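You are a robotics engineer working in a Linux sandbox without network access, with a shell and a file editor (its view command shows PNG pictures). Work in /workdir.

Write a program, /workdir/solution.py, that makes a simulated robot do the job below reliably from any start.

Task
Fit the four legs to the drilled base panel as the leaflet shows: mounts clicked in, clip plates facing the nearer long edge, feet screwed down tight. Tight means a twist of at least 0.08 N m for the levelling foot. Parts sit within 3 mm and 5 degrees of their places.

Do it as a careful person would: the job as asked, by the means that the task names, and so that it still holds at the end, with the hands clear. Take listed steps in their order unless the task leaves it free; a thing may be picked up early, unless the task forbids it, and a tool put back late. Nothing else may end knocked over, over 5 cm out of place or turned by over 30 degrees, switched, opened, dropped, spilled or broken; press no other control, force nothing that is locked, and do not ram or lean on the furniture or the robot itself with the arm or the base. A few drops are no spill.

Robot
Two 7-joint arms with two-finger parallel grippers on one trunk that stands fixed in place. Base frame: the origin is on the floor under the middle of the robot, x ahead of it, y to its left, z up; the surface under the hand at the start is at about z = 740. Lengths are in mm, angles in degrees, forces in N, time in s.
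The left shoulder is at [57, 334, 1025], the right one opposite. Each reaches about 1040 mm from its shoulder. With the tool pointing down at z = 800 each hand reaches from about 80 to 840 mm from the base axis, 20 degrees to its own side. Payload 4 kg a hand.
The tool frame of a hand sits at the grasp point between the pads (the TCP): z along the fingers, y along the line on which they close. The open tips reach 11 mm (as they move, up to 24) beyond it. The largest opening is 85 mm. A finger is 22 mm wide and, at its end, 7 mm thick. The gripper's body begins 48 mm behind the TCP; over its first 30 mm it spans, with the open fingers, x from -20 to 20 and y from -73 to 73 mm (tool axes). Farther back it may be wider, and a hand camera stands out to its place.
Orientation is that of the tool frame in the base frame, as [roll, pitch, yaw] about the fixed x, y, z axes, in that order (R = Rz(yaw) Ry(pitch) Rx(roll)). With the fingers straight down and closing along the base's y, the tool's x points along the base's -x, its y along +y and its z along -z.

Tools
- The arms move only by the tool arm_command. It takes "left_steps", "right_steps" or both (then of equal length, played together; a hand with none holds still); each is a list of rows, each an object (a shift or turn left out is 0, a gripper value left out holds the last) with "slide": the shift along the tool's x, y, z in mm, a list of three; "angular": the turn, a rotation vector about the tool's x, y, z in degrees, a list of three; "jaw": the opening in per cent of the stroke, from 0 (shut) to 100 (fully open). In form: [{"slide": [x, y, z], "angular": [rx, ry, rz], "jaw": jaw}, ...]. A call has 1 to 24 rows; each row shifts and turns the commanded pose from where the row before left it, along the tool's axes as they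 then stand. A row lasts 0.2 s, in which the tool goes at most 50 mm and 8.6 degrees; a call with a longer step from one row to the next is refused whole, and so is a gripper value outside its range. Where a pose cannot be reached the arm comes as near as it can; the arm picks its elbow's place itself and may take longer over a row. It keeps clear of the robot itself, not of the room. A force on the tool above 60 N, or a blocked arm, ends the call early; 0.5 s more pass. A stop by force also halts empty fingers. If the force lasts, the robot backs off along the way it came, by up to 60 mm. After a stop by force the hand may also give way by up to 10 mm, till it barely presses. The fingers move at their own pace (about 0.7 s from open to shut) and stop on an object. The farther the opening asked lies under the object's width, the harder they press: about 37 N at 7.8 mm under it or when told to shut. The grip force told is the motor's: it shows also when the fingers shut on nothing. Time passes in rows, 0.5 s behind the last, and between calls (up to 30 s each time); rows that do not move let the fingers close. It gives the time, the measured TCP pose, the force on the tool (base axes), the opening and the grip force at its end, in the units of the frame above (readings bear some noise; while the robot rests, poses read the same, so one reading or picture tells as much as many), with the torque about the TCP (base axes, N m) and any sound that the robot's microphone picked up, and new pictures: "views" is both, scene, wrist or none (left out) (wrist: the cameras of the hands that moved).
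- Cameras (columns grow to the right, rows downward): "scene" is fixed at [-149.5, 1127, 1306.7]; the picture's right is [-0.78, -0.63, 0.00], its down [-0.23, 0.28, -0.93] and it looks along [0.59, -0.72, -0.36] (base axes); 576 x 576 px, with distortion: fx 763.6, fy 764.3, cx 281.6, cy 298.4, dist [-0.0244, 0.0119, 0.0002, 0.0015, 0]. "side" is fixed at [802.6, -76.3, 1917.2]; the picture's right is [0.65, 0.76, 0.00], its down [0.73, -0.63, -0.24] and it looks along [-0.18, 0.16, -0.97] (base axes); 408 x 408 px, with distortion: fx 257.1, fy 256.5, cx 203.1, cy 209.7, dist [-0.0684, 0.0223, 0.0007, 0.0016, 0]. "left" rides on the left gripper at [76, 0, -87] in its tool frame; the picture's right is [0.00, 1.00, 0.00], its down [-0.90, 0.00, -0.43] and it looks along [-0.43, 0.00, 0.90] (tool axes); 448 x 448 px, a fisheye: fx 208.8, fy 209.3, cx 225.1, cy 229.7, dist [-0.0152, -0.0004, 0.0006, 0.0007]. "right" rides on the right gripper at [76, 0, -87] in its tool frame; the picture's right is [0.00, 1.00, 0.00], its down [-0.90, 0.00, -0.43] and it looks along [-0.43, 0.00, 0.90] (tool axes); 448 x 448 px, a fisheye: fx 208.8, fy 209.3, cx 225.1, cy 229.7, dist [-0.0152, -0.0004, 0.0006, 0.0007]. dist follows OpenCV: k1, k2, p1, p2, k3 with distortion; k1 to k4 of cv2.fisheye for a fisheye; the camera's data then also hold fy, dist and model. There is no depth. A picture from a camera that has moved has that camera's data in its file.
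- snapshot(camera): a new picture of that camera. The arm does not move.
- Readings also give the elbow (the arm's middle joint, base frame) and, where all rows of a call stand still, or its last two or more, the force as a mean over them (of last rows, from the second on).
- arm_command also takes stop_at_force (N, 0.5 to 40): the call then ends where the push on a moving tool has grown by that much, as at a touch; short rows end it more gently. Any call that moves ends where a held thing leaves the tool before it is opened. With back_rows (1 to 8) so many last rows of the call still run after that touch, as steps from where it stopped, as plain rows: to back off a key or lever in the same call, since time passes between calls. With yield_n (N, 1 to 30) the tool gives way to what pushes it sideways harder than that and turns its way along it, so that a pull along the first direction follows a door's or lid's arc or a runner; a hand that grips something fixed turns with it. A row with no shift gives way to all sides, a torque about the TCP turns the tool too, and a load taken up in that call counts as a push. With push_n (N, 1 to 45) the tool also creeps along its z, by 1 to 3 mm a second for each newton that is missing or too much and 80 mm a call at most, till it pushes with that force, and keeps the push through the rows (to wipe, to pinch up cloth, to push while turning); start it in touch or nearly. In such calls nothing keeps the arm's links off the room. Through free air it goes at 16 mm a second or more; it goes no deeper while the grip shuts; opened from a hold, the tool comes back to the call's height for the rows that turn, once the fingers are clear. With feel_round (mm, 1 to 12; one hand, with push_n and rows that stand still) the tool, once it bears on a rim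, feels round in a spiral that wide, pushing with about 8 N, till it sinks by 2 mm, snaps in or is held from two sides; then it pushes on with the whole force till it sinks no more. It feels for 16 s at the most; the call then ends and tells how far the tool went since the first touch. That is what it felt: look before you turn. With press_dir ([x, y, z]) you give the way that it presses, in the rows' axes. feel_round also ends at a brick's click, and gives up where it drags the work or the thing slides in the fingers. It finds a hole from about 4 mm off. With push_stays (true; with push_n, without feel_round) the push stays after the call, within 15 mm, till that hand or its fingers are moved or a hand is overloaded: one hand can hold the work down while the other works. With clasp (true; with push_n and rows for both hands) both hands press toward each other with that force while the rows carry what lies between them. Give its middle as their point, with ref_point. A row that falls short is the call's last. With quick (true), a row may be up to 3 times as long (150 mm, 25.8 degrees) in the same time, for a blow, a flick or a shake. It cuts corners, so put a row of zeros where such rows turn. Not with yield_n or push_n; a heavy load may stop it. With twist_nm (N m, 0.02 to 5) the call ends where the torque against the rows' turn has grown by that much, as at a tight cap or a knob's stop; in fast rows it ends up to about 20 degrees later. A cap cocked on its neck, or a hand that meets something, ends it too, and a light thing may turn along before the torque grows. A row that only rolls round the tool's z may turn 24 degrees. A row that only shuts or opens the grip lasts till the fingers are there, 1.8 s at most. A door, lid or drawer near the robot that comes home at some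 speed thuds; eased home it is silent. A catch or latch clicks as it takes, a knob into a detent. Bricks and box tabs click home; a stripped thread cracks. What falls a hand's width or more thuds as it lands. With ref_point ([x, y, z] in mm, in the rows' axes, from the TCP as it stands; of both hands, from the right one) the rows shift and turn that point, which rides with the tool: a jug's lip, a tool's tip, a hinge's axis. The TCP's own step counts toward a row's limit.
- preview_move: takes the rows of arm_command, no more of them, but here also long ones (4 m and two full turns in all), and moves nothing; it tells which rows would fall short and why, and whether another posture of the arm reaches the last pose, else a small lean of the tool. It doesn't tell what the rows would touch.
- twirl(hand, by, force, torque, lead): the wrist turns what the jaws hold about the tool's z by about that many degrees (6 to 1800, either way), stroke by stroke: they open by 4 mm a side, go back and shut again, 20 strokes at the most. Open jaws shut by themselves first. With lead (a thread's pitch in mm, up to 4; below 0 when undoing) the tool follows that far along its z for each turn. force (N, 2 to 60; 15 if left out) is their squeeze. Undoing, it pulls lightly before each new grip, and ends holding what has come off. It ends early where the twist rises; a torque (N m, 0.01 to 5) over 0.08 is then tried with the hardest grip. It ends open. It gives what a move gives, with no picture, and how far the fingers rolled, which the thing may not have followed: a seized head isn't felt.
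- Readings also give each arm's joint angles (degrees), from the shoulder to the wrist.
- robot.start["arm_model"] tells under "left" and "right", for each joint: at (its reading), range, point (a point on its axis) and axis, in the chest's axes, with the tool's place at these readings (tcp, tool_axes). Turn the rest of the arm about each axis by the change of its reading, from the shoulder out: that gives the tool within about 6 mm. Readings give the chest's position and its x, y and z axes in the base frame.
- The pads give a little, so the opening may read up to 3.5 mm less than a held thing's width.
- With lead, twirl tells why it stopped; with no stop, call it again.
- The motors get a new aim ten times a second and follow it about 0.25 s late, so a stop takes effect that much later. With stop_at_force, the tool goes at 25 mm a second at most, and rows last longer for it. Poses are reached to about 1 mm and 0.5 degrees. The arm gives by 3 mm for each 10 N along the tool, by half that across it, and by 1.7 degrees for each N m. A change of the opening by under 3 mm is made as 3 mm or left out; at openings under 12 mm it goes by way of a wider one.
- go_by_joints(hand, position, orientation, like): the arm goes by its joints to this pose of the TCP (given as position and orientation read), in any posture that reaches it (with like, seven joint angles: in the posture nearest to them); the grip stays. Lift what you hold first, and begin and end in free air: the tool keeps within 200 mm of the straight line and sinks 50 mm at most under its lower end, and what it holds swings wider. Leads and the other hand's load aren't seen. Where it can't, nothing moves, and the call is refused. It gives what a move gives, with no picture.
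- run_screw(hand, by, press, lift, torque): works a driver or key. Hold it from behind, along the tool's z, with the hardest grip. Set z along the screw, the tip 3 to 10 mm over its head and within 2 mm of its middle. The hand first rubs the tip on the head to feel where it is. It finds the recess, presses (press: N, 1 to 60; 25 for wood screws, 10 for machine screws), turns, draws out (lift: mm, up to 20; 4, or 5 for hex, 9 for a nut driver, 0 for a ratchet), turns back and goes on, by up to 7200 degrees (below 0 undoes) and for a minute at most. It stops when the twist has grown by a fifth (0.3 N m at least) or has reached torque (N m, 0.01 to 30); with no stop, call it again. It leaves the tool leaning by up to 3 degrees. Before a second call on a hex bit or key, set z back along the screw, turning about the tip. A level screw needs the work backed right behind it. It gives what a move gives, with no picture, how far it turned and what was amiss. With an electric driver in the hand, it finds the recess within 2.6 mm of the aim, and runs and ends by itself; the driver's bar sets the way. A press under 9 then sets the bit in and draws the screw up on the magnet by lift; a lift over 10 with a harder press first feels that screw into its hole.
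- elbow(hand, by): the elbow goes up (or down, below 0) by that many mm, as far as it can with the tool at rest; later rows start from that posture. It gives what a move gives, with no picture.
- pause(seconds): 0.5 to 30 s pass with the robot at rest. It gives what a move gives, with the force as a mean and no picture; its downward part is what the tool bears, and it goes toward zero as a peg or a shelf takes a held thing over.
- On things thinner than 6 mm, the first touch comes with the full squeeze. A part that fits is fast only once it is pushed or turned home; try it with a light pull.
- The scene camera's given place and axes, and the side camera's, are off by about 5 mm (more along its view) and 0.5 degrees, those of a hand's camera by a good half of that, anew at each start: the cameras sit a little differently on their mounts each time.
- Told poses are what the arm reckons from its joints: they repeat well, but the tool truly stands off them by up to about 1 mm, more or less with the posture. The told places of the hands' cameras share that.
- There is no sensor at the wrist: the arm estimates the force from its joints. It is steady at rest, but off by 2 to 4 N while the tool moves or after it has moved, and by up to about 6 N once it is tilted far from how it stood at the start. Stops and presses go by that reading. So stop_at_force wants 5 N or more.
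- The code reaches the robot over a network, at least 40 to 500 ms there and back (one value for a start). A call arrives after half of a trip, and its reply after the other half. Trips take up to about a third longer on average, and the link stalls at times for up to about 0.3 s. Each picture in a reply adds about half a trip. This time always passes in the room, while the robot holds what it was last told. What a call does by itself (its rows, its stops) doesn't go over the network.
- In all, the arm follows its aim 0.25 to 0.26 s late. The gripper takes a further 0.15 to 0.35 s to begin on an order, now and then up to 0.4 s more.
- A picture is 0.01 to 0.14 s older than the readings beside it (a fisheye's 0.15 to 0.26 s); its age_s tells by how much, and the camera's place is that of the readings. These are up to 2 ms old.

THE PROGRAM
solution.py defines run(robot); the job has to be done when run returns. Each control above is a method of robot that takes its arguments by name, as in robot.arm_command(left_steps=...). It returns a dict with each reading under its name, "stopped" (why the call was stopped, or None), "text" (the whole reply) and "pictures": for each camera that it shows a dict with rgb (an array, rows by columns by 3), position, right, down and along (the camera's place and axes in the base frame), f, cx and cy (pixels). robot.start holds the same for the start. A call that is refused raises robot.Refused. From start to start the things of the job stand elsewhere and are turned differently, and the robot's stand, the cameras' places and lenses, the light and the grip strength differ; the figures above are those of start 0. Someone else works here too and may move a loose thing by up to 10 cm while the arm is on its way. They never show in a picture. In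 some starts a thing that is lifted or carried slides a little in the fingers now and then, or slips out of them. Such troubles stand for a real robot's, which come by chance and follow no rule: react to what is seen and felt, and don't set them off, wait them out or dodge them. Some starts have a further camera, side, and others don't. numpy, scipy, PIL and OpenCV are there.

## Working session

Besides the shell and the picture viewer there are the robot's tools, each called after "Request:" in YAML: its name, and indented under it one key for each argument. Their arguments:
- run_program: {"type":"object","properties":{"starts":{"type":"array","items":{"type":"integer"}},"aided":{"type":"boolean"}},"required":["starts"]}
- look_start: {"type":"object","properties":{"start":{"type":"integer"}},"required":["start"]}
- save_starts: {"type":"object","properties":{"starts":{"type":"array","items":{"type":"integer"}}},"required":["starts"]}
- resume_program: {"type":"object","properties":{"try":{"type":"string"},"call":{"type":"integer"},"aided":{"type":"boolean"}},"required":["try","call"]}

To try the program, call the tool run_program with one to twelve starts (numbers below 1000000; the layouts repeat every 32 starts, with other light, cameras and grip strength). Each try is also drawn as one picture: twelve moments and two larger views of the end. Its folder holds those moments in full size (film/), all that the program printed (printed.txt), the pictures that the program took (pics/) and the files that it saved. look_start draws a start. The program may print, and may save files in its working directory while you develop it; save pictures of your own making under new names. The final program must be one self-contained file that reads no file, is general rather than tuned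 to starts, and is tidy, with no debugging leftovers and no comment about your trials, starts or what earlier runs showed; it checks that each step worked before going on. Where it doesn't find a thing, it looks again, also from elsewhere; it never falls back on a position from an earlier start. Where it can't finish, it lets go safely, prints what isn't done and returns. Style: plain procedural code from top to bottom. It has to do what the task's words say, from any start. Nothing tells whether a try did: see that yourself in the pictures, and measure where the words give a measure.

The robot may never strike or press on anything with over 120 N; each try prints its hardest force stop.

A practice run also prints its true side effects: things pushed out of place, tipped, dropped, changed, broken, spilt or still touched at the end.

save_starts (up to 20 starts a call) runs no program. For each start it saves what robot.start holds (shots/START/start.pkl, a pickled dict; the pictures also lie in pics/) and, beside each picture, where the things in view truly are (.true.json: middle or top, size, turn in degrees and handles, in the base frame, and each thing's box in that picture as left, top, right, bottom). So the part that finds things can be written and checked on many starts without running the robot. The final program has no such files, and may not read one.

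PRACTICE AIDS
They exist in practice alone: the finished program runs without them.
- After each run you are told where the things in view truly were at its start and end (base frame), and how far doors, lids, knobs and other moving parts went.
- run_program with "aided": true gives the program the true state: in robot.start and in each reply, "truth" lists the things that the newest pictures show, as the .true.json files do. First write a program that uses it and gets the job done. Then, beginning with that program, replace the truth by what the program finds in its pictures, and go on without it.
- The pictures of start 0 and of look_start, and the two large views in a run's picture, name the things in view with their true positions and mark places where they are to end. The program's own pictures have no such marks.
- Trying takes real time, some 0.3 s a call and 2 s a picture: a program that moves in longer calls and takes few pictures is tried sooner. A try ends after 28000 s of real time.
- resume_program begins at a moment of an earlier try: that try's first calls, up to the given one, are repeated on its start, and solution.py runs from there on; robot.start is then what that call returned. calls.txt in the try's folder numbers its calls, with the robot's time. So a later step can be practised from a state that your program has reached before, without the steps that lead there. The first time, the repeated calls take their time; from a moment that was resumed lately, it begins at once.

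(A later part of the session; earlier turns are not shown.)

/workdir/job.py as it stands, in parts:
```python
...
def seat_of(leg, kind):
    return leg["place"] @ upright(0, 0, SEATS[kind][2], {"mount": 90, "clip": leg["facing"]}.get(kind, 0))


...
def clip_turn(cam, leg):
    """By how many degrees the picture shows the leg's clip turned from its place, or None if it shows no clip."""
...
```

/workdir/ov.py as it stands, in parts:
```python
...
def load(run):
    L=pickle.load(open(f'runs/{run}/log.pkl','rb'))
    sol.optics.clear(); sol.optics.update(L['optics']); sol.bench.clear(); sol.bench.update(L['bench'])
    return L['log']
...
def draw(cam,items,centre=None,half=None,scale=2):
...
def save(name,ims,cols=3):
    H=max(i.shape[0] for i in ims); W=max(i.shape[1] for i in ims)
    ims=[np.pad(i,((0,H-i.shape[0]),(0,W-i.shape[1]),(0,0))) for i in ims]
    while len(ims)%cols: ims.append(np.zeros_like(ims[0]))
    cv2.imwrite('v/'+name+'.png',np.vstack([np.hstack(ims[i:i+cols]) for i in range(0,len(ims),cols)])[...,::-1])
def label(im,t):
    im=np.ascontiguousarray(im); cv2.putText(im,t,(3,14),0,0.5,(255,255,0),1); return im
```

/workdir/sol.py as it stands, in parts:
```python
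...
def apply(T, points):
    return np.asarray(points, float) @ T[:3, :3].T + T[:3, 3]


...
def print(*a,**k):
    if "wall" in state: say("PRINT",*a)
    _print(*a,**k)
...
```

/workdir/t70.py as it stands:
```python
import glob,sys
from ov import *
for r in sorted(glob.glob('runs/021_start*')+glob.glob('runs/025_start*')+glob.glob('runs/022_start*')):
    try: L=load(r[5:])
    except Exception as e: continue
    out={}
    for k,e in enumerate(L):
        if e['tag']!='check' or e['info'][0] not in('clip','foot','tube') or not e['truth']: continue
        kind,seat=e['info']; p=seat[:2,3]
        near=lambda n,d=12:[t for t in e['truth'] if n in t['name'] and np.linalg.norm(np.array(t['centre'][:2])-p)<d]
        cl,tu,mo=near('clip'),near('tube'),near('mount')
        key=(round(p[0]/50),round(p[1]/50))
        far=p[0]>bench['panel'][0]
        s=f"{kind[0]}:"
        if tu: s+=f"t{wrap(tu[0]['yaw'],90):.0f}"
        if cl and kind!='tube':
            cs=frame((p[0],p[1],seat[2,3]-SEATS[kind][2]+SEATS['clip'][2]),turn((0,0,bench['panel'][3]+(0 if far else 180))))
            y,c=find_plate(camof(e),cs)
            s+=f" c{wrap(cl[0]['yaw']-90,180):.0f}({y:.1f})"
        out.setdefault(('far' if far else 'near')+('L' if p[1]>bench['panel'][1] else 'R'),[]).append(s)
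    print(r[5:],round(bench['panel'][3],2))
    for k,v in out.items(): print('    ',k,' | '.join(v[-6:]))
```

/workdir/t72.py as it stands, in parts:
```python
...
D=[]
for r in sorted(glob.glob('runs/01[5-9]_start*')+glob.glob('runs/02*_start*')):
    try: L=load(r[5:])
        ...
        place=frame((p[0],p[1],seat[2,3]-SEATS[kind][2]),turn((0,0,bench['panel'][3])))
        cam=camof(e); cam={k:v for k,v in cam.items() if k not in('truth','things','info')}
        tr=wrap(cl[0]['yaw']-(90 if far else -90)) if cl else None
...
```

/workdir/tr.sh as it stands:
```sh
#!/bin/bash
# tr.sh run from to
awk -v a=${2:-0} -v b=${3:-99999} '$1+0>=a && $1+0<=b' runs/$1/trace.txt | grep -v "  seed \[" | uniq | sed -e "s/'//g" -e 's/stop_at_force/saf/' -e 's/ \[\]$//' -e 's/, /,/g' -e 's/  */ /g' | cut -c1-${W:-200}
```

Request:
run_program:
  starts: [58,59,60,61,62,63,83,69,64,65,74,75]
  aided: true

```text
start 58: the program ran to its end; ended at 1438 s after 422 calls; force stops 0; side effects: none; picture: runs/027_start58/film.png
truly, at the start (base frame, mm): leg tube middle [775.0, 445.0, 782.0], turned -75.0 degrees; kickboard clip middle [492.0, 382.0, 748.0], turned 135.0 degrees; leg tube middle [656.0, -498.0, 782.0], turned -43.0 degrees; kickboard clip middle [488.0, -406.0, 748.0], turned -78.0 degrees; leg tube middle [762.0, 284.0, 782.0], turned 51.0 degrees; kickboard clip middle [689.0, 333.0, 748.0], turned -90.0 degrees; leg tube middle [840.0, -380.0, 782.0], turned -92.0 degrees; kickboard clip middle [654.0, -416.0, 748.0], turned 120.0 degrees; leg mount middle [459.0, 255.0, 757.0], turned -97.0 degrees; levelling foot middle [599.0, 424.0, 755.0], turned 31.0 degrees; leg mount middle [476.0, -318.0, 757.0], turned 65.0 degrees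; levelling foot middle [458.0, -513.0, 755.0], turned -135.0 degrees; leg mount middle [556.0, 265.0, 757.0], turned 97.0 degrees; levelling foot middle [849.0, 259.0, 755.0], turned 61.0 degrees; leg mount middle [585.0, -314.0, 757.0], turned 160.0 degrees; levelling foot middle [692.0, -311.0, 755.0], turned -166.0 degrees
truly, at the end (base frame, mm): leg tube middle [693.0, 130.0, 804.0], turned 178.0 degrees; kickboard clip middle [700.0, 130.0, 789.0], turned 90.0 degrees; leg tube middle [517.0, -180.0, 804.0], turned 88.0 degrees; kickboard clip middle [511.0, -180.0, 789.0], turned -89.0 degrees; leg tube middle [518.0, 130.0, 804.0], turned -92.0 degrees; kickboard clip middle [511.0, 130.0, 789.0], turned -89.0 degrees; leg tube middle [693.0, -180.0, 804.0], turned -92.0 degrees; kickboard clip middle [700.0, -180.0, 789.0], turned 90.0 degrees; leg mount middle [517.0, 130.0, 764.0], turned 90.0 degrees; levelling foot middle [518.0, 130.0, 845.0], turned 76.0 degrees; leg mount middle [517.0, -180.0, 764.0], turned -90.0 degrees; levelling foot middle [517.0, -180.0, 845.0], turned -171.0 degrees; leg mount middle [693.0, 130.0, 764.0], turned 90.0 degrees; levelling foot middle [693.0, 130.0, 845.0], turned 176.0 degrees; leg mount middle [693.0, -180.0, 764.0], turned 90.0 degrees; levelling foot middle [693.0, -180.0, 845.0], turned 162.0 degrees
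All four legs are fitted.

start 59: the program ran to its end; ended at 1336 s after 405 calls; force stops 0; side effects: none; picture: runs/027_start59/film.png
truly, at the start (base frame, mm): leg tube middle [733.0, 497.0, 782.0], turned 104.0 degrees; kickboard clip middle [493.0, 359.0, 748.0], turned -38.0 degrees; leg tube middle [547.0, -522.0, 782.0], turned 163.0 degrees; kickboard clip middle [459.0, -400.0, 748.0], turned -59.0 degrees; leg tube middle [699.0, 399.0, 782.0], turned 24.0 degrees; kickboard clip middle [617.0, 307.0, 748.0], turned -93.0 degrees; leg tube middle [754.0, -282.0, 782.0], turned 51.0 degrees; kickboard clip middle [590.0, -402.0, 748.0], turned 46.0 degrees; leg mount middle [491.0, 269.0, 757.0], turned -92.0 degrees; levelling foot middle [512.0, 476.0, 755.0], turned -49.0 degrees; leg mount middle [461.0, -310.0, 757.0], turned -84.0 degrees; levelling foot middle [785.0, -356.0, 755.0], turned -80.0 degrees; leg mount middle [711.0, 250.0, 757.0], turned -27.0 degrees; levelling foot middle [881.0, 380.0, 755.0], turned 89.0 degrees; leg mount middle [621.0, -297.0, 757.0], turned 80.0 degrees; levelling foot middle [665.0, -515.0, 755.0], turned 90.0 degrees
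truly, at the end (base frame, mm): leg tube middle [693.0, 130.0, 804.0], turned -2.0 degrees; kickboard clip middle [699.0, 130.0, 789.0], turned 89.0 degrees; leg tube middle [517.0, -180.0, 804.0], turned -92.0 degrees; kickboard clip middle [511.0, -180.0, 789.0], turned -90.0 degrees; leg tube middle [517.0, 130.0, 804.0], turned 178.0 degrees; kickboard clip middle [511.0, 130.0, 789.0], turned -91.0 degrees; leg tube middle [693.0, -180.0, 804.0], turned 178.0 degrees; kickboard clip middle [699.0, -180.0, 789.0], turned 89.0 degrees; leg mount middle [693.0, 130.0, 764.0], turned 90.0 degrees; levelling foot middle [517.0, 130.0, 845.0], turned 9.0 degrees; leg mount middle [517.0, -180.0, 764.0], turned 90.0 degrees; levelling foot middle [693.0, -180.0, 845.0], turned 169.0 degrees; leg mount middle [517.0, 130.0, 764.0], turned 90.0 degrees; levelling foot middle [693.0, 130.0, 845.0], turned -130.0 degrees; leg mount middle [693.0, -180.0, 764.0], turned -90.0 degrees; levelling foot middle [517.0, -180.0, 845.0], turned 46.0 degrees
All four legs are fitted.

start 60: the program ran to its end; ended at 1444 s after 454 calls; force stops 0; side effects: none; picture: runs/027_start60/film.png
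truly, at the start (base frame, mm): leg tube middle [433.0, 218.0, 782.0], turned 91.0 degrees; kickboard clip middle [479.0, 450.0, 748.0], turned -89.0 degrees; leg tube middle [680.0, -465.0, 782.0], turned 108.0 degrees; kickboard clip middle [457.0, -313.0, 748.0], turned -100.0 degrees; leg tube middle [765.0, 374.0, 782.0], turned 2.0 degrees; kickboard clip middle [650.0, 451.0, 748.0], turned -113.0 degrees; leg tube middle [770.0, -423.0, 782.0], turned -18.0 degrees; kickboard clip middle [696.0, -300.0, 748.0], turned -105.0 degrees; leg mount middle [502.0, 594.0, 757.0], turned 169.0 degrees; levelling foot middle [864.0, 430.0, 755.0], turned -10.0 degrees; leg mount middle [473.0, -220.0, 757.0], turned -85.0 degrees; levelling foot middle [816.0, -222.0, 755.0], turned 71.0 degrees; leg mount middle [583.0, 347.0, 757.0], turned -117.0 degrees; levelling foot middle [739.0, 449.0, 755.0], turned 134.0 degrees; leg mount middle [651.0, -196.0, 757.0], turned -123.0 degrees; levelling foot middle [504.0, -435.0, 755.0], turned 157.0 degrees
truly, at the end (base frame, mm): leg tube middle [518.0, 230.0, 804.0], turned -1.0 degrees; kickboard clip middle [512.0, 230.0, 789.0], turned -89.0 degrees; leg tube middle [518.0, -80.0, 804.0], turned 178.0 degrees; kickboard clip middle [512.0, -80.0, 789.0], turned -90.0 degrees; leg tube middle [694.0, 230.0, 804.0], turned -2.0 degrees; kickboard clip middle [701.0, 229.0, 789.0], turned 90.0 degrees; leg tube middle [693.0, -80.0, 804.0], turned -1.0 degrees; kickboard clip middle [700.0, -81.0, 789.0], turned 90.0 degrees; leg mount middle [694.0, 230.0, 764.0], turned 90.0 degrees; levelling foot middle [694.0, 230.0, 845.0], turned 126.0 degrees; leg mount middle [694.0, -80.0, 764.0], turned -90.0 degrees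; levelling foot middle [693.0, -80.0, 845.0], turned -55.0 degrees; leg mount middle [518.0, 230.0, 764.0], turned 90.0 degrees; levelling foot middle [518.0, 230.0, 845.0], turned 176.0 degrees; leg mount middle [518.0, -80.0, 764.0], turned -90.0 degrees; levelling foot middle [518.0, -80.0, 845.0], turned 121.0 degrees
All four legs are fitted.

start 61: the program ran to its end; ended at 1422 s after 498 calls; force stops 0; side effects: none; picture: runs/027_start61/film.png
truly, at the start (base frame, mm): leg tube middle [634.0, 323.0, 782.0], turned 179.0 degrees; kickboard clip middle [482.0, 439.0, 748.0], turned 178.0 degrees; leg tube middle [557.0, -488.0, 782.0], turned 88.0 degrees; kickboard clip middle [482.0, -414.0, 748.0], turned -103.0 degrees; leg tube middle [723.0, 366.0, 782.0], turned 36.0 degrees; kickboard clip middle [631.0, 436.0, 748.0], turned 68.0 degrees; leg tube middle [663.0, -396.0, 782.0], turned -112.0 degrees; kickboard clip middle [479.0, -309.0, 748.0], turned 68.0 degrees; leg mount middle [466.0, 311.0, 757.0], turned -83.0 degrees; levelling foot middle [859.0, 329.0, 755.0], turned 108.0 degrees; leg mount middle [569.0, -267.0, 757.0], turned -28.0 degrees; levelling foot middle [861.0, -297.0, 755.0], turned 157.0 degrees; leg mount middle [547.0, 321.0, 757.0], turned -90.0 degrees; levelling foot middle [845.0, 435.0, 755.0], turned 78.0 degrees; leg mount middle [740.0, -240.0, 757.0], turned -8.0 degrees; levelling foot middle [737.0, -436.0, 755.0], turned -94.0 degrees
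truly, at the end (base frame, mm): leg tube middle [517.0, 180.0, 804.0], turned -2.0 degrees; kickboard clip middle [511.0, 180.0, 789.0], turned -89.0 degrees; leg tube middle [517.0, -130.0, 804.0], turned 180.0 degrees; kickboard clip middle [511.0, -130.0, 789.0], turned -91.0 degrees; leg tube middle [693.0, 180.0, 804.0], turned -2.0 degrees; kickboard clip middle [699.0, 180.0, 789.0], turned 90.0 degrees; leg tube middle [693.0, -130.0, 804.0], turned -2.0 degrees; kickboard clip middle [699.0, -130.0, 789.0], turned 91.0 degrees; leg mount middle [693.0, 180.0, 764.0], turned 90.0 degrees; levelling foot middle [693.0, 180.0, 845.0], turned -109.0 degrees; leg mount middle [693.0, -130.0, 764.0], turned -90.0 degrees; levelling foot middle [693.0, -130.0, 845.0], turned 2.0 degrees; leg mount middle [517.0, 180.0, 764.0], turned 90.0 degrees; levelling foot middle [517.0, 180.0, 845.0], turned 137.0 degrees; leg mount middle [517.0, -130.0, 764.0], turned 90.0 degrees; levelling foot middle [517.0, -130.0, 845.0], turned -157.0 degrees
far left leg, mount: the fingers met something on the way to the mount
near left leg, mount: the part slipped out of the fingers
near right leg, clip: the part slipped out of the fingers
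All four legs are fitted.

start 62: the program ran to its end; ended at 1458 s after 456 calls; force stops 0; side effects: none; picture: runs/027_start62/film.png
truly, at the start (base frame, mm): leg tube middle [430.0, 92.0, 782.0], turned -98.0 degrees; kickboard clip middle [502.0, 470.0, 748.0], turned -86.0 degrees; leg tube middle [676.0, -266.0, 782.0], turned -93.0 degrees; kickboard clip middle [464.0, -390.0, 748.0], turned -71.0 degrees; leg tube middle [429.0, 198.0, 782.0], turned 20.0 degrees; kickboard clip middle [585.0, 459.0, 748.0], turned 65.0 degrees; leg tube middle [747.0, -224.0, 782.0], turned -132.0 degrees; kickboard clip middle [560.0, -404.0, 748.0], turned 91.0 degrees; leg mount middle [549.0, 331.0, 757.0], turned -65.0 degrees; levelling foot middle [680.0, 428.0, 755.0], turned 176.0 degrees; leg mount middle [466.0, -282.0, 757.0], turned -121.0 degrees; levelling foot middle [661.0, -391.0, 755.0], turned -115.0 degrees; leg mount middle [658.0, 298.0, 757.0], turned -58.0 degrees; levelling foot middle [808.0, 332.0, 755.0], turned 141.0 degrees; leg mount middle [599.0, -273.0, 757.0], turned 107.0 degrees; levelling foot middle [889.0, -333.0, 755.0], turned 55.0 degrees
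truly, at the end (base frame, mm): leg tube middle [517.0, 180.0, 804.0], turned 178.0 degrees; kickboard clip middle [511.0, 180.0, 789.0], turned -88.0 degrees; leg tube middle [517.0, -130.0, 804.0], turned -2.0 degrees; kickboard clip middle [511.0, -130.0, 789.0], turned -89.0 degrees; leg tube middle [693.0, 180.0, 804.0], turned -2.0 degrees; kickboard clip middle [699.0, 180.0, 789.0], turned 91.0 degrees; leg tube middle [693.0, -130.0, 804.0], turned -92.0 degrees; kickboard clip middle [699.0, -130.0, 789.0], turned 92.0 degrees; leg mount middle [693.0, 180.0, 764.0], turned -90.0 degrees; levelling foot middle [517.0, 180.0, 845.0], turned 160.0 degrees; leg mount middle [693.0, -130.0, 764.0], turned -90.0 degrees; levelling foot middle [517.0, -130.0, 845.0], turned -159.0 degrees; leg mount middle [517.0, 180.0, 764.0], turned 90.0 degrees; levelling foot middle [693.0, 180.0, 845.0], turned 130.0 degrees; leg mount middle [517.0, -130.0, 764.0], turned -90.0 degrees; levelling foot middle [693.0, -130.0, 845.0], turned -99.0 degrees
near left leg, foot: the foot slid in the fingers
far left leg, foot: the part slipped out of the fingers
All four legs are fitted.

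start 63: the program ran to its end; ended at 1267 s after 411 calls; force stops 0; side effects: none; picture: runs/027_start63/film.png
truly, at the start (base frame, mm): leg tube middle [724.0, 358.0, 782.0], turned 131.0 degrees; kickboard clip middle [531.0, 317.0, 748.0], turned -17.0 degrees; leg tube middle [921.0, -230.0, 782.0], turned 174.0 degrees; kickboard clip middle [472.0, -383.0, 748.0], turned -135.0 degrees; leg tube middle [660.0, 320.0, 782.0], turned 46.0 degrees; kickboard clip middle [595.0, 407.0, 748.0], turned 129.0 degrees; leg tube middle [766.0, -231.0, 782.0], turned -90.0 degrees; kickboard clip middle [556.0, -386.0, 748.0], turned 52.0 degrees; leg mount middle [454.0, 296.0, 757.0], turned -80.0 degrees; levelling foot middle [482.0, 515.0, 755.0], turned 48.0 degrees; leg mount middle [472.0, -258.0, 757.0], turned -98.0 degrees; levelling foot middle [670.0, -446.0, 755.0], turned 124.0 degrees; leg mount middle [690.0, 488.0, 757.0], turned -168.0 degrees; levelling foot middle [839.0, 401.0, 755.0], turned -141.0 degrees; leg mount middle [585.0, -285.0, 757.0], turned -144.0 degrees; levelling foot middle [707.0, -327.0, 755.0], turned -40.0 degrees
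truly, at the end (base frame, mm): leg tube middle [692.0, 181.0, 804.0], turned 89.0 degrees; kickboard clip middle [510.0, 180.0, 789.0], turned -90.0 degrees; leg tube middle [694.0, -129.0, 804.0], turned -92.0 degrees; kickboard clip middle [512.0, -130.0, 789.0], turned -88.0 degrees; leg tube middle [516.0, 180.0, 804.0], turned -92.0 degrees; kickboard clip middle [699.0, 181.0, 789.0], turned 89.0 degrees; leg tube middle [518.0, -130.0, 804.0], turned -2.0 degrees; kickboard clip middle [700.0, -129.0, 789.0], turned 90.0 degrees; leg mount middle [516.0, 180.0, 764.0], turned 90.0 degrees; levelling foot middle [516.0, 180.0, 845.0], turned 108.0 degrees; leg mount middle [518.0, -130.0, 764.0], turned 90.0 degrees; levelling foot middle [694.0, -129.0, 845.0], turned -1.0 degrees; leg mount middle [692.0, 181.0, 764.0], turned -90.0 degrees; levelling foot middle [692.0, 181.0, 845.0], turned -64.0 degrees; leg mount middle [694.0, -129.0, 764.0], turned -90.0 degrees; levelling foot middle [518.0, -130.0, 845.0], turned -130.0 degrees
All four legs are fitted.

start 83: the program ran to its end; ended at 1943 s after 682 calls; force stops 0; side effects: none; picture: runs/027_start83/film.png
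truly, at the start (base frame, mm): leg tube middle [700.0, 355.0, 782.0], turned -46.0 degrees; kickboard clip middle [519.0, 539.0, 748.0], turned -41.0 degrees; leg tube middle [628.0, -430.0, 782.0], turned 112.0 degrees; kickboard clip middle [523.0, -388.0, 748.0], turned -145.0 degrees; leg tube middle [764.0, 366.0, 782.0], turned -107.0 degrees; kickboard clip middle [653.0, 470.0, 748.0], turned -121.0 degrees; leg tube middle [722.0, -316.0, 782.0], turned 16.0 degrees; kickboard clip middle [644.0, -330.0, 748.0], turned 88.0 degrees; leg mount middle [519.0, 366.0, 757.0], turned 42.0 degrees; levelling foot middle [606.0, 592.0, 755.0], turned -71.0 degrees; leg mount middle [493.0, -215.0, 757.0], turned 114.0 degrees; levelling foot middle [845.0, -169.0, 755.0], turned -85.0 degrees; leg mount middle [627.0, 344.0, 757.0], turned -92.0 degrees; levelling foot middle [791.0, 490.0, 755.0], turned 166.0 degrees; leg mount middle [590.0, -191.0, 757.0], turned 169.0 degrees; levelling foot middle [729.0, -197.0, 755.0], turned -158.0 degrees
truly, at the end (base frame, mm): leg tube middle [743.0, 230.0, 804.0], turned 88.0 degrees; kickboard clip middle [561.0, 230.0, 789.0], turned -90.0 degrees; leg tube middle [568.0, -80.0, 804.0], turned -92.0 degrees; kickboard clip middle [562.0, -80.0, 789.0], turned -90.0 degrees; leg tube middle [567.0, 230.0, 804.0], turned 88.0 degrees; kickboard clip middle [750.0, 230.0, 789.0], turned 90.0 degrees; leg tube middle [744.0, -80.0, 804.0], turned 0.0 degrees; kickboard clip middle [750.0, -80.0, 789.0], turned 94.0 degrees; leg mount middle [743.0, 230.0, 764.0], turned 90.0 degrees; levelling foot middle [567.0, 230.0, 845.0], turned -12.0 degrees; leg mount middle [744.0, -80.0, 764.0], turned 90.0 degrees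; levelling foot middle [744.0, -80.0, 845.0], turned -112.0 degrees; leg mount middle [567.0, 230.0, 764.0], turned 90.0 degrees; levelling foot middle [743.0, 230.0, 845.0], turned -91.0 degrees; leg mount middle [568.0, -80.0, 764.0], turned -90.0 degrees; levelling foot middle [568.0, -80.0, 845.0], turned -133.0 degrees
far right leg, foot: the part slipped out of the fingers
All four legs are fitted.

start 69: the program ran to its end; ended at 1401 s after 500 calls; force stops 0; side effects: none; picture: runs/027_start69/film.png
truly, at the start (base frame, mm): leg tube middle [783.0, 265.0, 782.0], turned 46.0 degrees; kickboard clip middle [517.0, 443.0, 748.0], turned -22.0 degrees; leg tube middle [850.0, -373.0, 782.0], turned -71.0 degrees; kickboard clip middle [497.0, -421.0, 748.0], turned 82.0 degrees; leg tube middle [930.0, 338.0, 782.0], turned -73.0 degrees; kickboard clip middle [643.0, 351.0, 748.0], turned -73.0 degrees; leg tube middle [687.0, -282.0, 782.0], turned 152.0 degrees; kickboard clip middle [618.0, -440.0, 748.0], turned 106.0 degrees; leg mount middle [504.0, 280.0, 757.0], turned -94.0 degrees; levelling foot middle [694.0, 479.0, 755.0], turned -62.0 degrees; leg mount middle [523.0, -310.0, 757.0], turned -60.0 degrees; levelling foot middle [775.0, -306.0, 755.0], turned 7.0 degrees; leg mount middle [607.0, 258.0, 757.0], turned -81.0 degrees; levelling foot middle [850.0, 432.0, 755.0], turned 26.0 degrees; leg mount middle [617.0, -302.0, 757.0], turned -84.0 degrees; levelling foot middle [716.0, -399.0, 755.0], turned 171.0 degrees
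truly, at the end (base frame, mm): leg tube middle [568.0, 130.0, 804.0], turned -92.0 degrees; kickboard clip middle [562.0, 130.0, 789.0], turned -89.0 degrees; leg tube middle [743.0, -180.0, 804.0], turned -2.0 degrees; kickboard clip middle [750.0, -180.0, 789.0], turned 91.0 degrees; leg tube middle [744.0, 129.0, 804.0], turned 179.0 degrees; kickboard clip middle [750.0, 130.0, 789.0], turned 91.0 degrees; leg tube middle [567.0, -180.0, 804.0], turned -92.0 degrees; kickboard clip middle [561.0, -180.0, 789.0], turned -86.0 degrees; leg mount middle [744.0, 130.0, 764.0], turned -90.0 degrees; levelling foot middle [568.0, 130.0, 845.0], turned -153.0 degrees; leg mount middle [743.0, -180.0, 764.0], turned -90.0 degrees; levelling foot middle [743.0, -180.0, 845.0], turned -58.0 degrees; leg mount middle [568.0, 130.0, 764.0], turned 90.0 degrees; levelling foot middle [744.0, 129.0, 845.0], turned 145.0 degrees; leg mount middle [567.0, -180.0, 764.0], turned 90.0 degrees; levelling foot middle [567.0, -180.0, 845.0], turned 93.0 degrees
far left leg, clip: the part slipped out of the fingers
near left leg, foot: the foot slid in the fingers
All four legs are fitted.

start 64: the program ran to its end; ended at 1340 s after 394 calls; force stops 0; side effects: none; picture: runs/027_start64/film.png
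truly, at the start (base frame, mm): leg tube middle [746.0, 508.0, 782.0], turned -77.0 degrees; kickboard clip middle [472.0, 449.0, 748.0], turned -113.0 degrees; leg tube middle [789.0, -480.0, 782.0], turned -68.0 degrees; kickboard clip middle [484.0, -354.0, 748.0], turned -98.0 degrees; leg tube middle [703.0, 283.0, 782.0], turned -8.0 degrees; kickboard clip middle [624.0, 424.0, 748.0], turned 88.0 degrees; leg tube middle [697.0, -253.0, 782.0], turned -13.0 degrees; kickboard clip middle [581.0, -355.0, 748.0], turned 111.0 degrees; leg mount middle [465.0, 292.0, 757.0], turned -177.0 degrees; levelling foot middle [716.0, 403.0, 755.0], turned 165.0 degrees; leg mount middle [482.0, -257.0, 757.0], turned -60.0 degrees; levelling foot middle [556.0, -448.0, 755.0], turned -114.0 degrees; leg mount middle [577.0, 311.0, 757.0], turned -119.0 degrees; levelling foot middle [866.0, 255.0, 755.0], turned -106.0 degrees; leg mount middle [592.0, -258.0, 757.0], turned 81.0 degrees; levelling foot middle [672.0, -357.0, 755.0], turned -117.0 degrees
truly, at the end (base frame, mm): leg tube middle [693.0, 180.0, 804.0], turned 178.0 degrees; kickboard clip middle [510.0, 180.0, 789.0], turned -89.0 degrees; leg tube middle [693.0, -130.0, 804.0], turned -2.0 degrees; kickboard clip middle [510.0, -130.0, 789.0], turned -90.0 degrees; leg tube middle [517.0, 180.0, 804.0], turned -92.0 degrees; kickboard clip middle [699.0, 180.0, 789.0], turned 89.0 degrees; leg tube middle [517.0, -130.0, 804.0], turned 88.0 degrees; kickboard clip middle [699.0, -130.0, 789.0], turned 91.0 degrees; leg mount middle [693.0, 180.0, 764.0], turned -90.0 degrees; levelling foot middle [517.0, 180.0, 845.0], turned -120.0 degrees; leg mount middle [517.0, -130.0, 764.0], turned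 -90.0 degrees; levelling foot middle [693.0, -130.0, 845.0], turned 168.0 degrees; leg mount middle [517.0, 180.0, 764.0], turned -90.0 degrees; levelling foot middle [693.0, 180.0, 845.0], turned 41.0 degrees; leg mount middle [693.0, -130.0, 764.0], turned 90.0 degrees; levelling foot middle [517.0, -130.0, 845.0], turned 168.0 degrees
All four legs are fitted.

start 65: the program ran to its end; ended at 1295 s after 413 calls; force stops 0; side effects: none; picture: runs/027_start65/film.png
truly, at the start (base frame, mm): leg tube middle [587.0, 578.0, 782.0], turned 141.0 degrees; kickboard clip middle [476.0, 541.0, 748.0], turned -165.0 degrees; leg tube middle [719.0, -244.0, 782.0], turned 178.0 degrees; kickboard clip middle [575.0, -390.0, 748.0], turned -77.0 degrees; leg tube middle [774.0, 447.0, 782.0], turned -169.0 degrees; kickboard clip middle [651.0, 510.0, 748.0], turned 73.0 degrees; leg tube middle [463.0, -433.0, 782.0], turned -118.0 degrees; kickboard clip middle [610.0, -301.0, 748.0], turned -73.0 degrees; leg mount middle [466.0, 367.0, 757.0], turned -64.0 degrees; levelling foot middle [678.0, 399.0, 755.0], turned 91.0 degrees; leg mount middle [483.0, -210.0, 757.0], turned -123.0 degrees; levelling foot middle [690.0, -423.0, 755.0], turned 34.0 degrees; leg mount middle [579.0, 382.0, 757.0], turned -157.0 degrees; levelling foot middle [858.0, 512.0, 755.0], turned -85.0 degrees; leg mount middle [643.0, -197.0, 757.0], turned -44.0 degrees; levelling foot middle [858.0, -254.0, 755.0], turned 120.0 degrees
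truly, at the end (base frame, mm): leg tube middle [517.0, 230.0, 804.0], turned -2.0 degrees; kickboard clip middle [699.0, 230.0, 789.0], turned 89.0 degrees; leg tube middle [693.0, -80.0, 804.0], turned -92.0 degrees; kickboard clip middle [700.0, -80.0, 789.0], turned 91.0 degrees; leg tube middle [693.0, 230.0, 804.0], turned 88.0 degrees; kickboard clip middle [511.0, 230.0, 789.0], turned -89.0 degrees; leg tube middle [517.0, -80.0, 804.0], turned -2.0 degrees; kickboard clip middle [511.0, -80.0, 789.0], turned -90.0 degrees; leg mount middle [517.0, 230.0, 764.0], turned 90.0 degrees; levelling foot middle [517.0, 230.0, 845.0], turned 175.0 degrees; leg mount middle [693.0, -80.0, 764.0], turned -90.0 degrees; levelling foot middle [517.0, -80.0, 845.0], turned -27.0 degrees; leg mount middle [693.0, 230.0, 764.0], turned -90.0 degrees; levelling foot middle [693.0, 230.0, 845.0], turned 46.0 degrees; leg mount middle [517.0, -80.0, 764.0], turned -90.0 degrees; levelling foot middle [693.0, -80.0, 845.0], turned -31.0 degrees
All four legs are fitted.

start 74: the program ran to its end; ended at 1327 s after 438 calls; force stops 0; side effects: none; picture: runs/027_start74/film.png
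truly, at the start (base frame, mm): leg tube middle [750.0, 340.0, 782.0], turned 3.0 degrees; kickboard clip middle [489.0, 456.0, 748.0], turned -101.0 degrees; leg tube middle [458.0, -485.0, 782.0], turned -30.0 degrees; kickboard clip middle [473.0, -400.0, 748.0], turned 144.0 degrees; leg tube middle [571.0, 502.0, 782.0], turned 41.0 degrees; kickboard clip middle [680.0, 450.0, 748.0], turned -90.0 degrees; leg tube middle [643.0, -289.0, 782.0], turned -94.0 degrees; kickboard clip middle [455.0, -239.0, 748.0], turned 81.0 degrees; leg mount middle [516.0, 333.0, 757.0], turned -29.0 degrees; levelling foot middle [650.0, 328.0, 755.0], turned -133.0 degrees; leg mount middle [556.0, -267.0, 757.0], turned -174.0 degrees; levelling foot middle [708.0, -443.0, 755.0], turned -97.0 degrees; leg mount middle [824.0, 314.0, 757.0], turned -79.0 degrees; levelling foot middle [774.0, 493.0, 755.0], turned 67.0 degrees; leg mount middle [586.0, -455.0, 757.0], turned -126.0 degrees; levelling foot middle [857.0, -378.0, 755.0], turned -73.0 degrees
truly, at the end (base frame, mm): leg tube middle [693.0, 180.0, 804.0], turned -92.0 degrees; kickboard clip middle [700.0, 180.0, 789.0], turned 90.0 degrees; leg tube middle [517.0, -130.0, 804.0], turned 88.0 degrees; kickboard clip middle [699.0, -130.0, 789.0], turned 90.0 degrees; leg tube middle [517.0, 180.0, 804.0], turned -91.0 degrees; kickboard clip middle [511.0, 180.0, 789.0], turned -88.0 degrees; leg tube middle [693.0, -130.0, 804.0], turned -2.0 degrees; kickboard clip middle [511.0, -130.0, 789.0], turned -91.0 degrees; leg mount middle [693.0, 180.0, 764.0], turned -90.0 degrees; levelling foot middle [517.0, 180.0, 845.0], turned -46.0 degrees; leg mount middle [517.0, -130.0, 764.0], turned 90.0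 degrees; levelling foot middle [517.0, -130.0, 845.0], turned -131.0 degrees; leg mount middle [517.0, 180.0, 764.0], turned 90.0 degrees; levelling foot middle [693.0, 180.0, 845.0], turned 143.0 degrees; leg mount middle [693.0, -130.0, 764.0], turned -90.0 degrees; levelling foot middle [693.0, -130.0, 845.0], turned 132.0 degrees
far right leg, foot: things are not where they were
All four legs are fitted.

start 75: the program ran to its end; ended at 1293 s after 423 calls; force stops 0; side effects: none; picture: runs/027_start75/film.png
truly, at the start (base frame, mm): leg tube middle [643.0, 383.0, 782.0], turned -158.0 degrees; kickboard clip middle [453.0, 385.0, 748.0], turned -95.0 degrees; leg tube middle [743.0, -346.0, 782.0], turned 69.0 degrees; kickboard clip middle [456.0, -378.0, 748.0], turned -80.0 degrees; leg tube middle [683.0, 297.0, 782.0], turned -29.0 degrees; kickboard clip middle [470.0, 283.0, 748.0], turned -84.0 degrees; leg tube middle [686.0, -290.0, 782.0], turned 99.0 degrees; kickboard clip middle [543.0, -385.0, 748.0], turned 105.0 degrees; leg mount middle [475.0, 517.0, 757.0], turned -161.0 degrees; levelling foot middle [882.0, 307.0, 755.0], turned 179.0 degrees; leg mount middle [463.0, -260.0, 757.0], turned -75.0 degrees; levelling foot middle [659.0, -364.0, 755.0], turned 133.0 degrees; leg mount middle [762.0, 340.0, 757.0], turned 103.0 degrees; levelling foot middle [560.0, 397.0, 755.0], turned -3.0 degrees; leg mount middle [568.0, -283.0, 757.0], turned -81.0 degrees; levelling foot middle [860.0, -294.0, 755.0], turned 169.0 degrees
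truly, at the end (base frame, mm): leg tube middle [693.0, 180.0, 804.0], turned 88.0 degrees; kickboard clip middle [699.0, 180.0, 789.0], turned 89.0 degrees; leg tube middle [694.0, -130.0, 804.0], turned 178.0 degrees; kickboard clip middle [511.0, -130.0, 789.0], turned -89.0 degrees; leg tube middle [517.0, 180.0, 804.0], turned -92.0 degrees; kickboard clip middle [511.0, 180.0, 789.0], turned -91.0 degrees; leg tube middle [518.0, -130.0, 804.0], turned -92.0 degrees; kickboard clip middle [700.0, -130.0, 789.0], turned 91.0 degrees; leg mount middle [693.0, 180.0, 764.0], turned -90.0 degrees; levelling foot middle [693.0, 180.0, 845.0], turned -18.0 degrees; leg mount middle [518.0, -130.0, 764.0], turned 90.0 degrees; levelling foot middle [518.0, -130.0, 845.0], turned 59.0 degrees; leg mount middle [517.0, 180.0, 764.0], turned -90.0 degrees; levelling foot middle [517.0, 180.0, 845.0], turned 70.0 degrees; leg mount middle [694.0, -130.0, 764.0], turned -90.0 degrees; levelling foot middle [694.0, -130.0, 845.0], turned 15.0 degrees
All four legs are fitted.
```

```bash
cd /workdir; for r in runs/027_start*; do echo $r $(grep " plate \|slant" $r/trace.txt | awk '{ if ($2=="plate") printf "%.1f ", $3; else printf "S "}'); done; W=160 ./tr.sh 027_start83 | sed -n '/step foot far right 0/,$p' | grep -v "twist 0\|carry\|hold" | head -70
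```

```text
runs/027_start58 0.0 0.0 -0.5 1.0 1.0 -0.5 1.5 -0.5
runs/027_start59 0.0 0.5 -0.5 -1.0 -0.5 -1.5 0.0 -1.0
runs/027_start60 -0.5 -0.5 0.5 -0.5 0.0 -2.0 0.0 -1.0
runs/027_start61 0.0 -32.5 0.0 0.5 0.5 0.5 -1.0 -0.5 -0.5
runs/027_start62 0.5 0.5 -0.5 2.0 1.0 1.0 0.0 0.5 0.0 1.5
runs/027_start63 0.5 0.0 1.0 0.5 0.0 -0.5 2.0 0.0
runs/027_start64 0.0 -0.5 0.0 -0.5 1.0 -1.5 0.0 1.0
runs/027_start65 -0.5 -0.5 0.0 0.0 1.5 -1.5 0.0 1.5
runs/027_start69 -0.5 2.0 36.0 0.0 6.5 0.0 0.5 1.0 0.0 2.5 1.0
runs/027_start74 -0.5 0.0 0.5 0.0 2.0 0.5 -1.0 -1.5 0.0
runs/027_start75 0.5 -1.0 0.0 0.0 -0.5 -0.5 0.5 1.5
runs/027_start83 0.0 0.0 0.0 -1.0 0.0 0.0 -1.0 0.0 2.0
1577.5 step foot far right 0
1577.5 plan staging 6.4 right foot [845.2,-169.3,740.0] y0.6 t[0.0,-0.0] w 53.5 pitch 25 open 73.5 pick [ 842. -169. 770. -179. 0. -25. 0.] goal [ 621. 55. 786.
1587.4 #115 pick foot [845.2,-169.3,740.0] y0.6 t[0.0,-0.0] -> [845.6,-169.4,740.0] y-0.5 t[0.0,-0.0] 1.0
1595.2 r {saf: 12} [842.2,-169.2,770.4] [-179.9,-25.1,-0.7] F [-1.2,-0.5,3.2] gap 73.2 q4 48.8 q7 -17.6
1602.1 r {} [623.1,43.8,832.3] [-179.8,-25.0,0.5] F [-2.1,-1.2,2.7] gap 0.0 q4 78.1 q7 -45.1 [stopped in row 19 (right hand): the held thing left the tool; the 
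1602.1 PRINT far right leg,foot: the part slipped out of the fingers
1602.1 step foot far right 1
1608.2 #116 check
1608.2 plate 0.0 0.5550619 [ 0.02 -0.03 0.05]
1608.2 seen foot [3.4,-4.8,16.0] y0.1 t[0.2,-0.2] 0.11
1635.0 things 16 [(f,556,-11,180)]
1635.0 plan staging 66.1 right foot [556.7,-11.2,785.1] y64.7 t[0.0,-0.0] w 53.5 pitch 120 open 73.5 pick [ 550. -4. 777. -226. -43. -42. -0.] goal [614. 56. 78
1660.2 #123 pick foot [556.7,-11.2,785.1] y64.7 t[0.0,-0.0] -> [556.7,-11.4,785.0] y24.0 t[0.0,-0.0] 0.96
1667.7 r {saf: 12} [550.4,-4.4,777.5] [180.0,-59.9,-44.8] F [-1.7,-1.4,3.5] gap 74.0 q4 71.4 q7 -129.3
1680.4 #124 stage
1683.7 r {saf: 6} [615.6,57.4,786.7] [-162.3,51.3,-167.5] F [-3.2,-0.7,8.5] gap 53.5 q4 88.2 q7 55.1
1720.7 things 16 [(f,597,54,42)]
1720.7 plan staging 5.7 left foot [597.0,54.3,761.7] y-47.2 t[-28.2,-26.1] w 53.5 pitch 24 open 73.5 pick [584. 42. 786. 43. 12. -13. 0.] goal [623. 97. 786. 13
1734.8 #131 pick foot [597.0,54.3,761.7] y-47.2 t[-28.2,-26.1] -> [596.8,54.5,761.7] y-45.8 t[-27.5,-26.8] 1.0
1742.1 l {saf: 12} [584.2,41.3,787.0] [-179.9,18.1,-135.7] F [-0.7,-0.8,2.5] gap 74.0 q4 76.2 q7 71.2
1749.4 #132 stage
1753.0 l {saf: 6} [623.3,96.7,787.9] [-179.8,-23.9,-47.0] F [-0.5,0.3,2.5] gap 52.8 q4 95.1 q7 23.9 [stopped in row 10 (left hand): the force on the tool change
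1784.8 things 16 [(f,625,94)]
1784.8 plan direct 16.0 right foot [625.5,94.7,755.5] y-0.2 t[-0.0,-0.0] w 53.5 pitch 0 open 73.5 pick [ 625. 95. 786. -120. 0. -0. 0.] goal [ 744. -80. 860. -1
1794.7 #139 pick foot [625.5,94.7,755.5] y-0.2 t[-0.0,-0.0] -> [624.8,94.9,755.4] y1.1 t[-0.0,-0.0] 1.0
1801.9 r {saf: 12} [625.3,95.1,785.6] [179.9,-0.4,61.4] F [-0.9,-0.7,2.3] gap 74.0 q4 30.6 q7 17.5
1808.3 #140 aim
1808.3 seat foot [ 0.05 -0.09 5.49] 0.9375133704030761
1812.1 r {saf: 8} [742.4,-80.0,879.8] [179.4,-3.3,30.1] F [-1.5,0.0,1.7] gap 53.2 q4 16.0 q7 7.2
1814.4 r {push_n: 8} [741.9,-79.8,874.2] [179.5,-3.3,30.0] F [-1.6,0.1,6.9] gap 53.2 q4 18.0 q7 6.8
1814.4 at [-0.8,0.0,88.1] y-30.3 t[-2.7,-1.1]
1873.0 r twirl [738.4,-81.8,872.8] [179.9,-3.5,29.9] F [-0.5,-0.2,2.0] gap 66.5 q4 22.7 q7 8.4 [fingers rolled: 720.0,strokes: 6]
1916.5 r twirl [739.3,-82.9,872.0] [-176.3,0.9,-78.2] F [-1.9,-0.3,2.5] gap 66.5 q4 24.1 q7 -96.2 [fingers rolled: 492.0,strokes: 5,stopped: the twist at the wr
1932.6 step foot far right 2
1937.7 #141 check
1937.7 plate 2.0 0.43393472 [ 0.6 -0.19 0.05]
1937.7 seen foot [0.5,-0.7,0.4] y0.1 t[-0.5,-0.1] 0.86
1942.8 PRINT All four legs are fitted.
1942.8 end wall 3349 joints [ -45. 16. -54. 12. -37. 20. -121.] [ 72. 72. 45. 105. 87. 101. 165.]
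```

```bash
cd /workdir; W=200 ./tr.sh 027_start61 | grep -B8 -A8 "fingers met"; sed -i "s/glob.glob('runs\/021_start\*')+glob.glob('runs\/025_start\*')+glob.glob('runs\/022_start\*')/glob.glob('runs\/'+sys.argv[1]+'*')/" t70.py; python t70.py 027_start69;  python t70.py 027_start83
```

```text
 150.4 at [0.9,0.2,-9.8] y90.1 t[-0.6,0.1]
 155.9 step mount near right 1
 159.6 #23 check
 159.6 seen mount [0.2,0.9,0.3] y0.3 t[0.4,-0.2] 0.99
 159.6 step mount far left 0
 159.6 plan direct 9.3 left mount [546.8,321.5,740.0] y90.5 t[0.0,0.0] w 43 pitch 0 open 63 pick [547. 321. 778. 181. -0. 0. 0.] goal [693. 180. 785. 180. 0. 0. 0.] lean 0
 170.2 #24 pick mount [546.8,321.5,740.0] y90.5 t[0.0,0.0] -> [546.9,321.1,740.0] y90.4 t[0.0,-0.0] 0.95
 177.0 l {saf: 12} [548.4,322.0,791.2] [-179.4,-0.5,0.6] F [0.2,0.1,2.0] gap 63.3 q4 97.7 q7 9.2 [stopped in row 11 (left hand): the force on the tool changed by as much as was asked; the commanded po
 177.0 PRINT far left leg,mount: the fingers met something on the way to the mount
 177.0 step mount far left 1
 183.5 #25 check
 183.5 seen mount [5.2,3.6,5.1] y-0.2 t[-0.1,-0.0] 0.1
 207.8 things 16 [(f,737,-435),(f,861,-296),(t,556,-487),(c,487,-414),(c,472,-305),(t,662,-395),(m,465,311),(m,567,377),(f,859,328),(f,845,434),(t,723,366),(c,625,437),(t,633,322),(c,480,432)]
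 207.8 plan direct 9.3 left mount [465.8,311.5,740.0] y96.6 t[-0.0,-0.0] w 43 pitch 0 open 63 pick [466. 312. 778. 97. 0. -0. 0.] goal [693. 180. 785. 270. 0. 0. 0.] lean 0
 219.2 #32 pick mount [465.8,311.5,740.0] y96.6 t[-0.0,-0.0] -> [465.8,311.3,740.0] y96.8 t[-0.0,-0.0] 0.92
 226.3 l {saf: 12} [465.1,311.8,777.2] [-180.0,-0.1,-83.4] F [0.4,1.1,-1.3] gap 63.3 q4 113.8 q7 73.6
 228.2 carry 23 rows z [49,65,65,65,65,65,65,65]
027_start69 0.19
     nearL t:t0 | c:t0 c6(6.0) | c:t0 c0(0.0) | f:t0 c0(0.0) | f:t-2 c1(1.0)
     farL t:t-1 | c:t-1 | c:t-1 c0(0.5) | f:t-1 c1(0.0)
     nearR t:t-1 | c:t0 c3(2.5) | f:t-2 c4(2.5)
     farR t:t0 | c:t0 c0(-1.0) | f:t-2 c1(1.0)
027_start83 0.0
     nearL t: | t:t-1 | c:t0 c0(0.0) | f:t-2 c0(0.0)
     farL t:t-2 | c:t-1 c-1(0.0) | f:t-2 c0(0.0)
     nearR t:t-1 | c:t0 c0(0.0) | f:t-2 c0(-1.0)
     farR t: | t:t0 | c:t0 c0(0.0) | f:t0 c0(0.0) | f:t0 c4(2.5)
```

```bash
cd /workdir; sed -i "s/glob.glob('runs\/01\[5-9\]_start\*')+glob.glob('runs\/02\*_start\*')/glob.glob('runs\/02[1257]_start*')/; s/        cam=camof(e); cam=/        if r[5:]=='022_start50' and k>=160: continue\n        cam=camof(e); cam=/" t72.py; python t72.py; cat > t82.py <<'E'
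import pickle
from ov import *
D=pickle.load(open('plates.pkl','rb')); D=[d for d in D if d['true'] is not None]; R=[]
sol.log=lambda *a:None
y=np.array([clip_turn(d['cam'],d['leg']) for d in D],float); t=np.array([d['true'] for d in D])
print(len(D),np.std(y-t),np.polyfit(t,y,1)); 
for v in sorted(set(t)): print(v,np.sum(t==v),y[t==v].mean().round(1),y[t==v].min(),y[t==v].max())
ims=[label(draw(D[i]['cam'],[],apply(seat_of(D[i]['leg'],'clip'),(20,0,16)),36,5),f"{D[i]['run']} {D[i]['k']} true {t[i]} seen {y[i]}") for i in np.argsort(-np.abs(y-t))[:8]]
save('a',ims,4)
E
OMP_NUM_THREADS=1 python t82.py
```

```text
326 301
[(-7.0, 789.0), (-6.0, 789.0), (-4.0, 789.0), (4.0, 789.0), (4.0, 789.0), (4.0, 789.0), (4.0, 789.0), (5.0, 789.0), (6.0, 789.0), (6.0, 789.0), (7.0, 789.0), (8.0, 789.0)]
301 0.5898951531013032 [ 0.91 -0.09]
-7.0 1 -6.5 -6.5 -6.5
-6.0 1 -6.0 -6.0 -6.0
-4.0 1 -4.5 -4.5 -4.5
-3.0 2 -3.2 -4.0 -2.5
-2.0 5 -1.5 -2.0 -1.0
-1.0 56 -0.9 -3.0 0.0
0.0 165 -0.1 -3.0 1.0
1.0 41 0.8 -1.0 2.0
2.0 14 1.6 1.0 3.0
3.0 6 2.7 2.0 3.5
4.0 4 2.8 1.5 4.5
5.0 1 5.0 5.0 5.0
6.0 2 6.0 5.5 6.5
7.0 1 7.0 7.0 7.0
8.0 1 7.5 7.5 7.5
```

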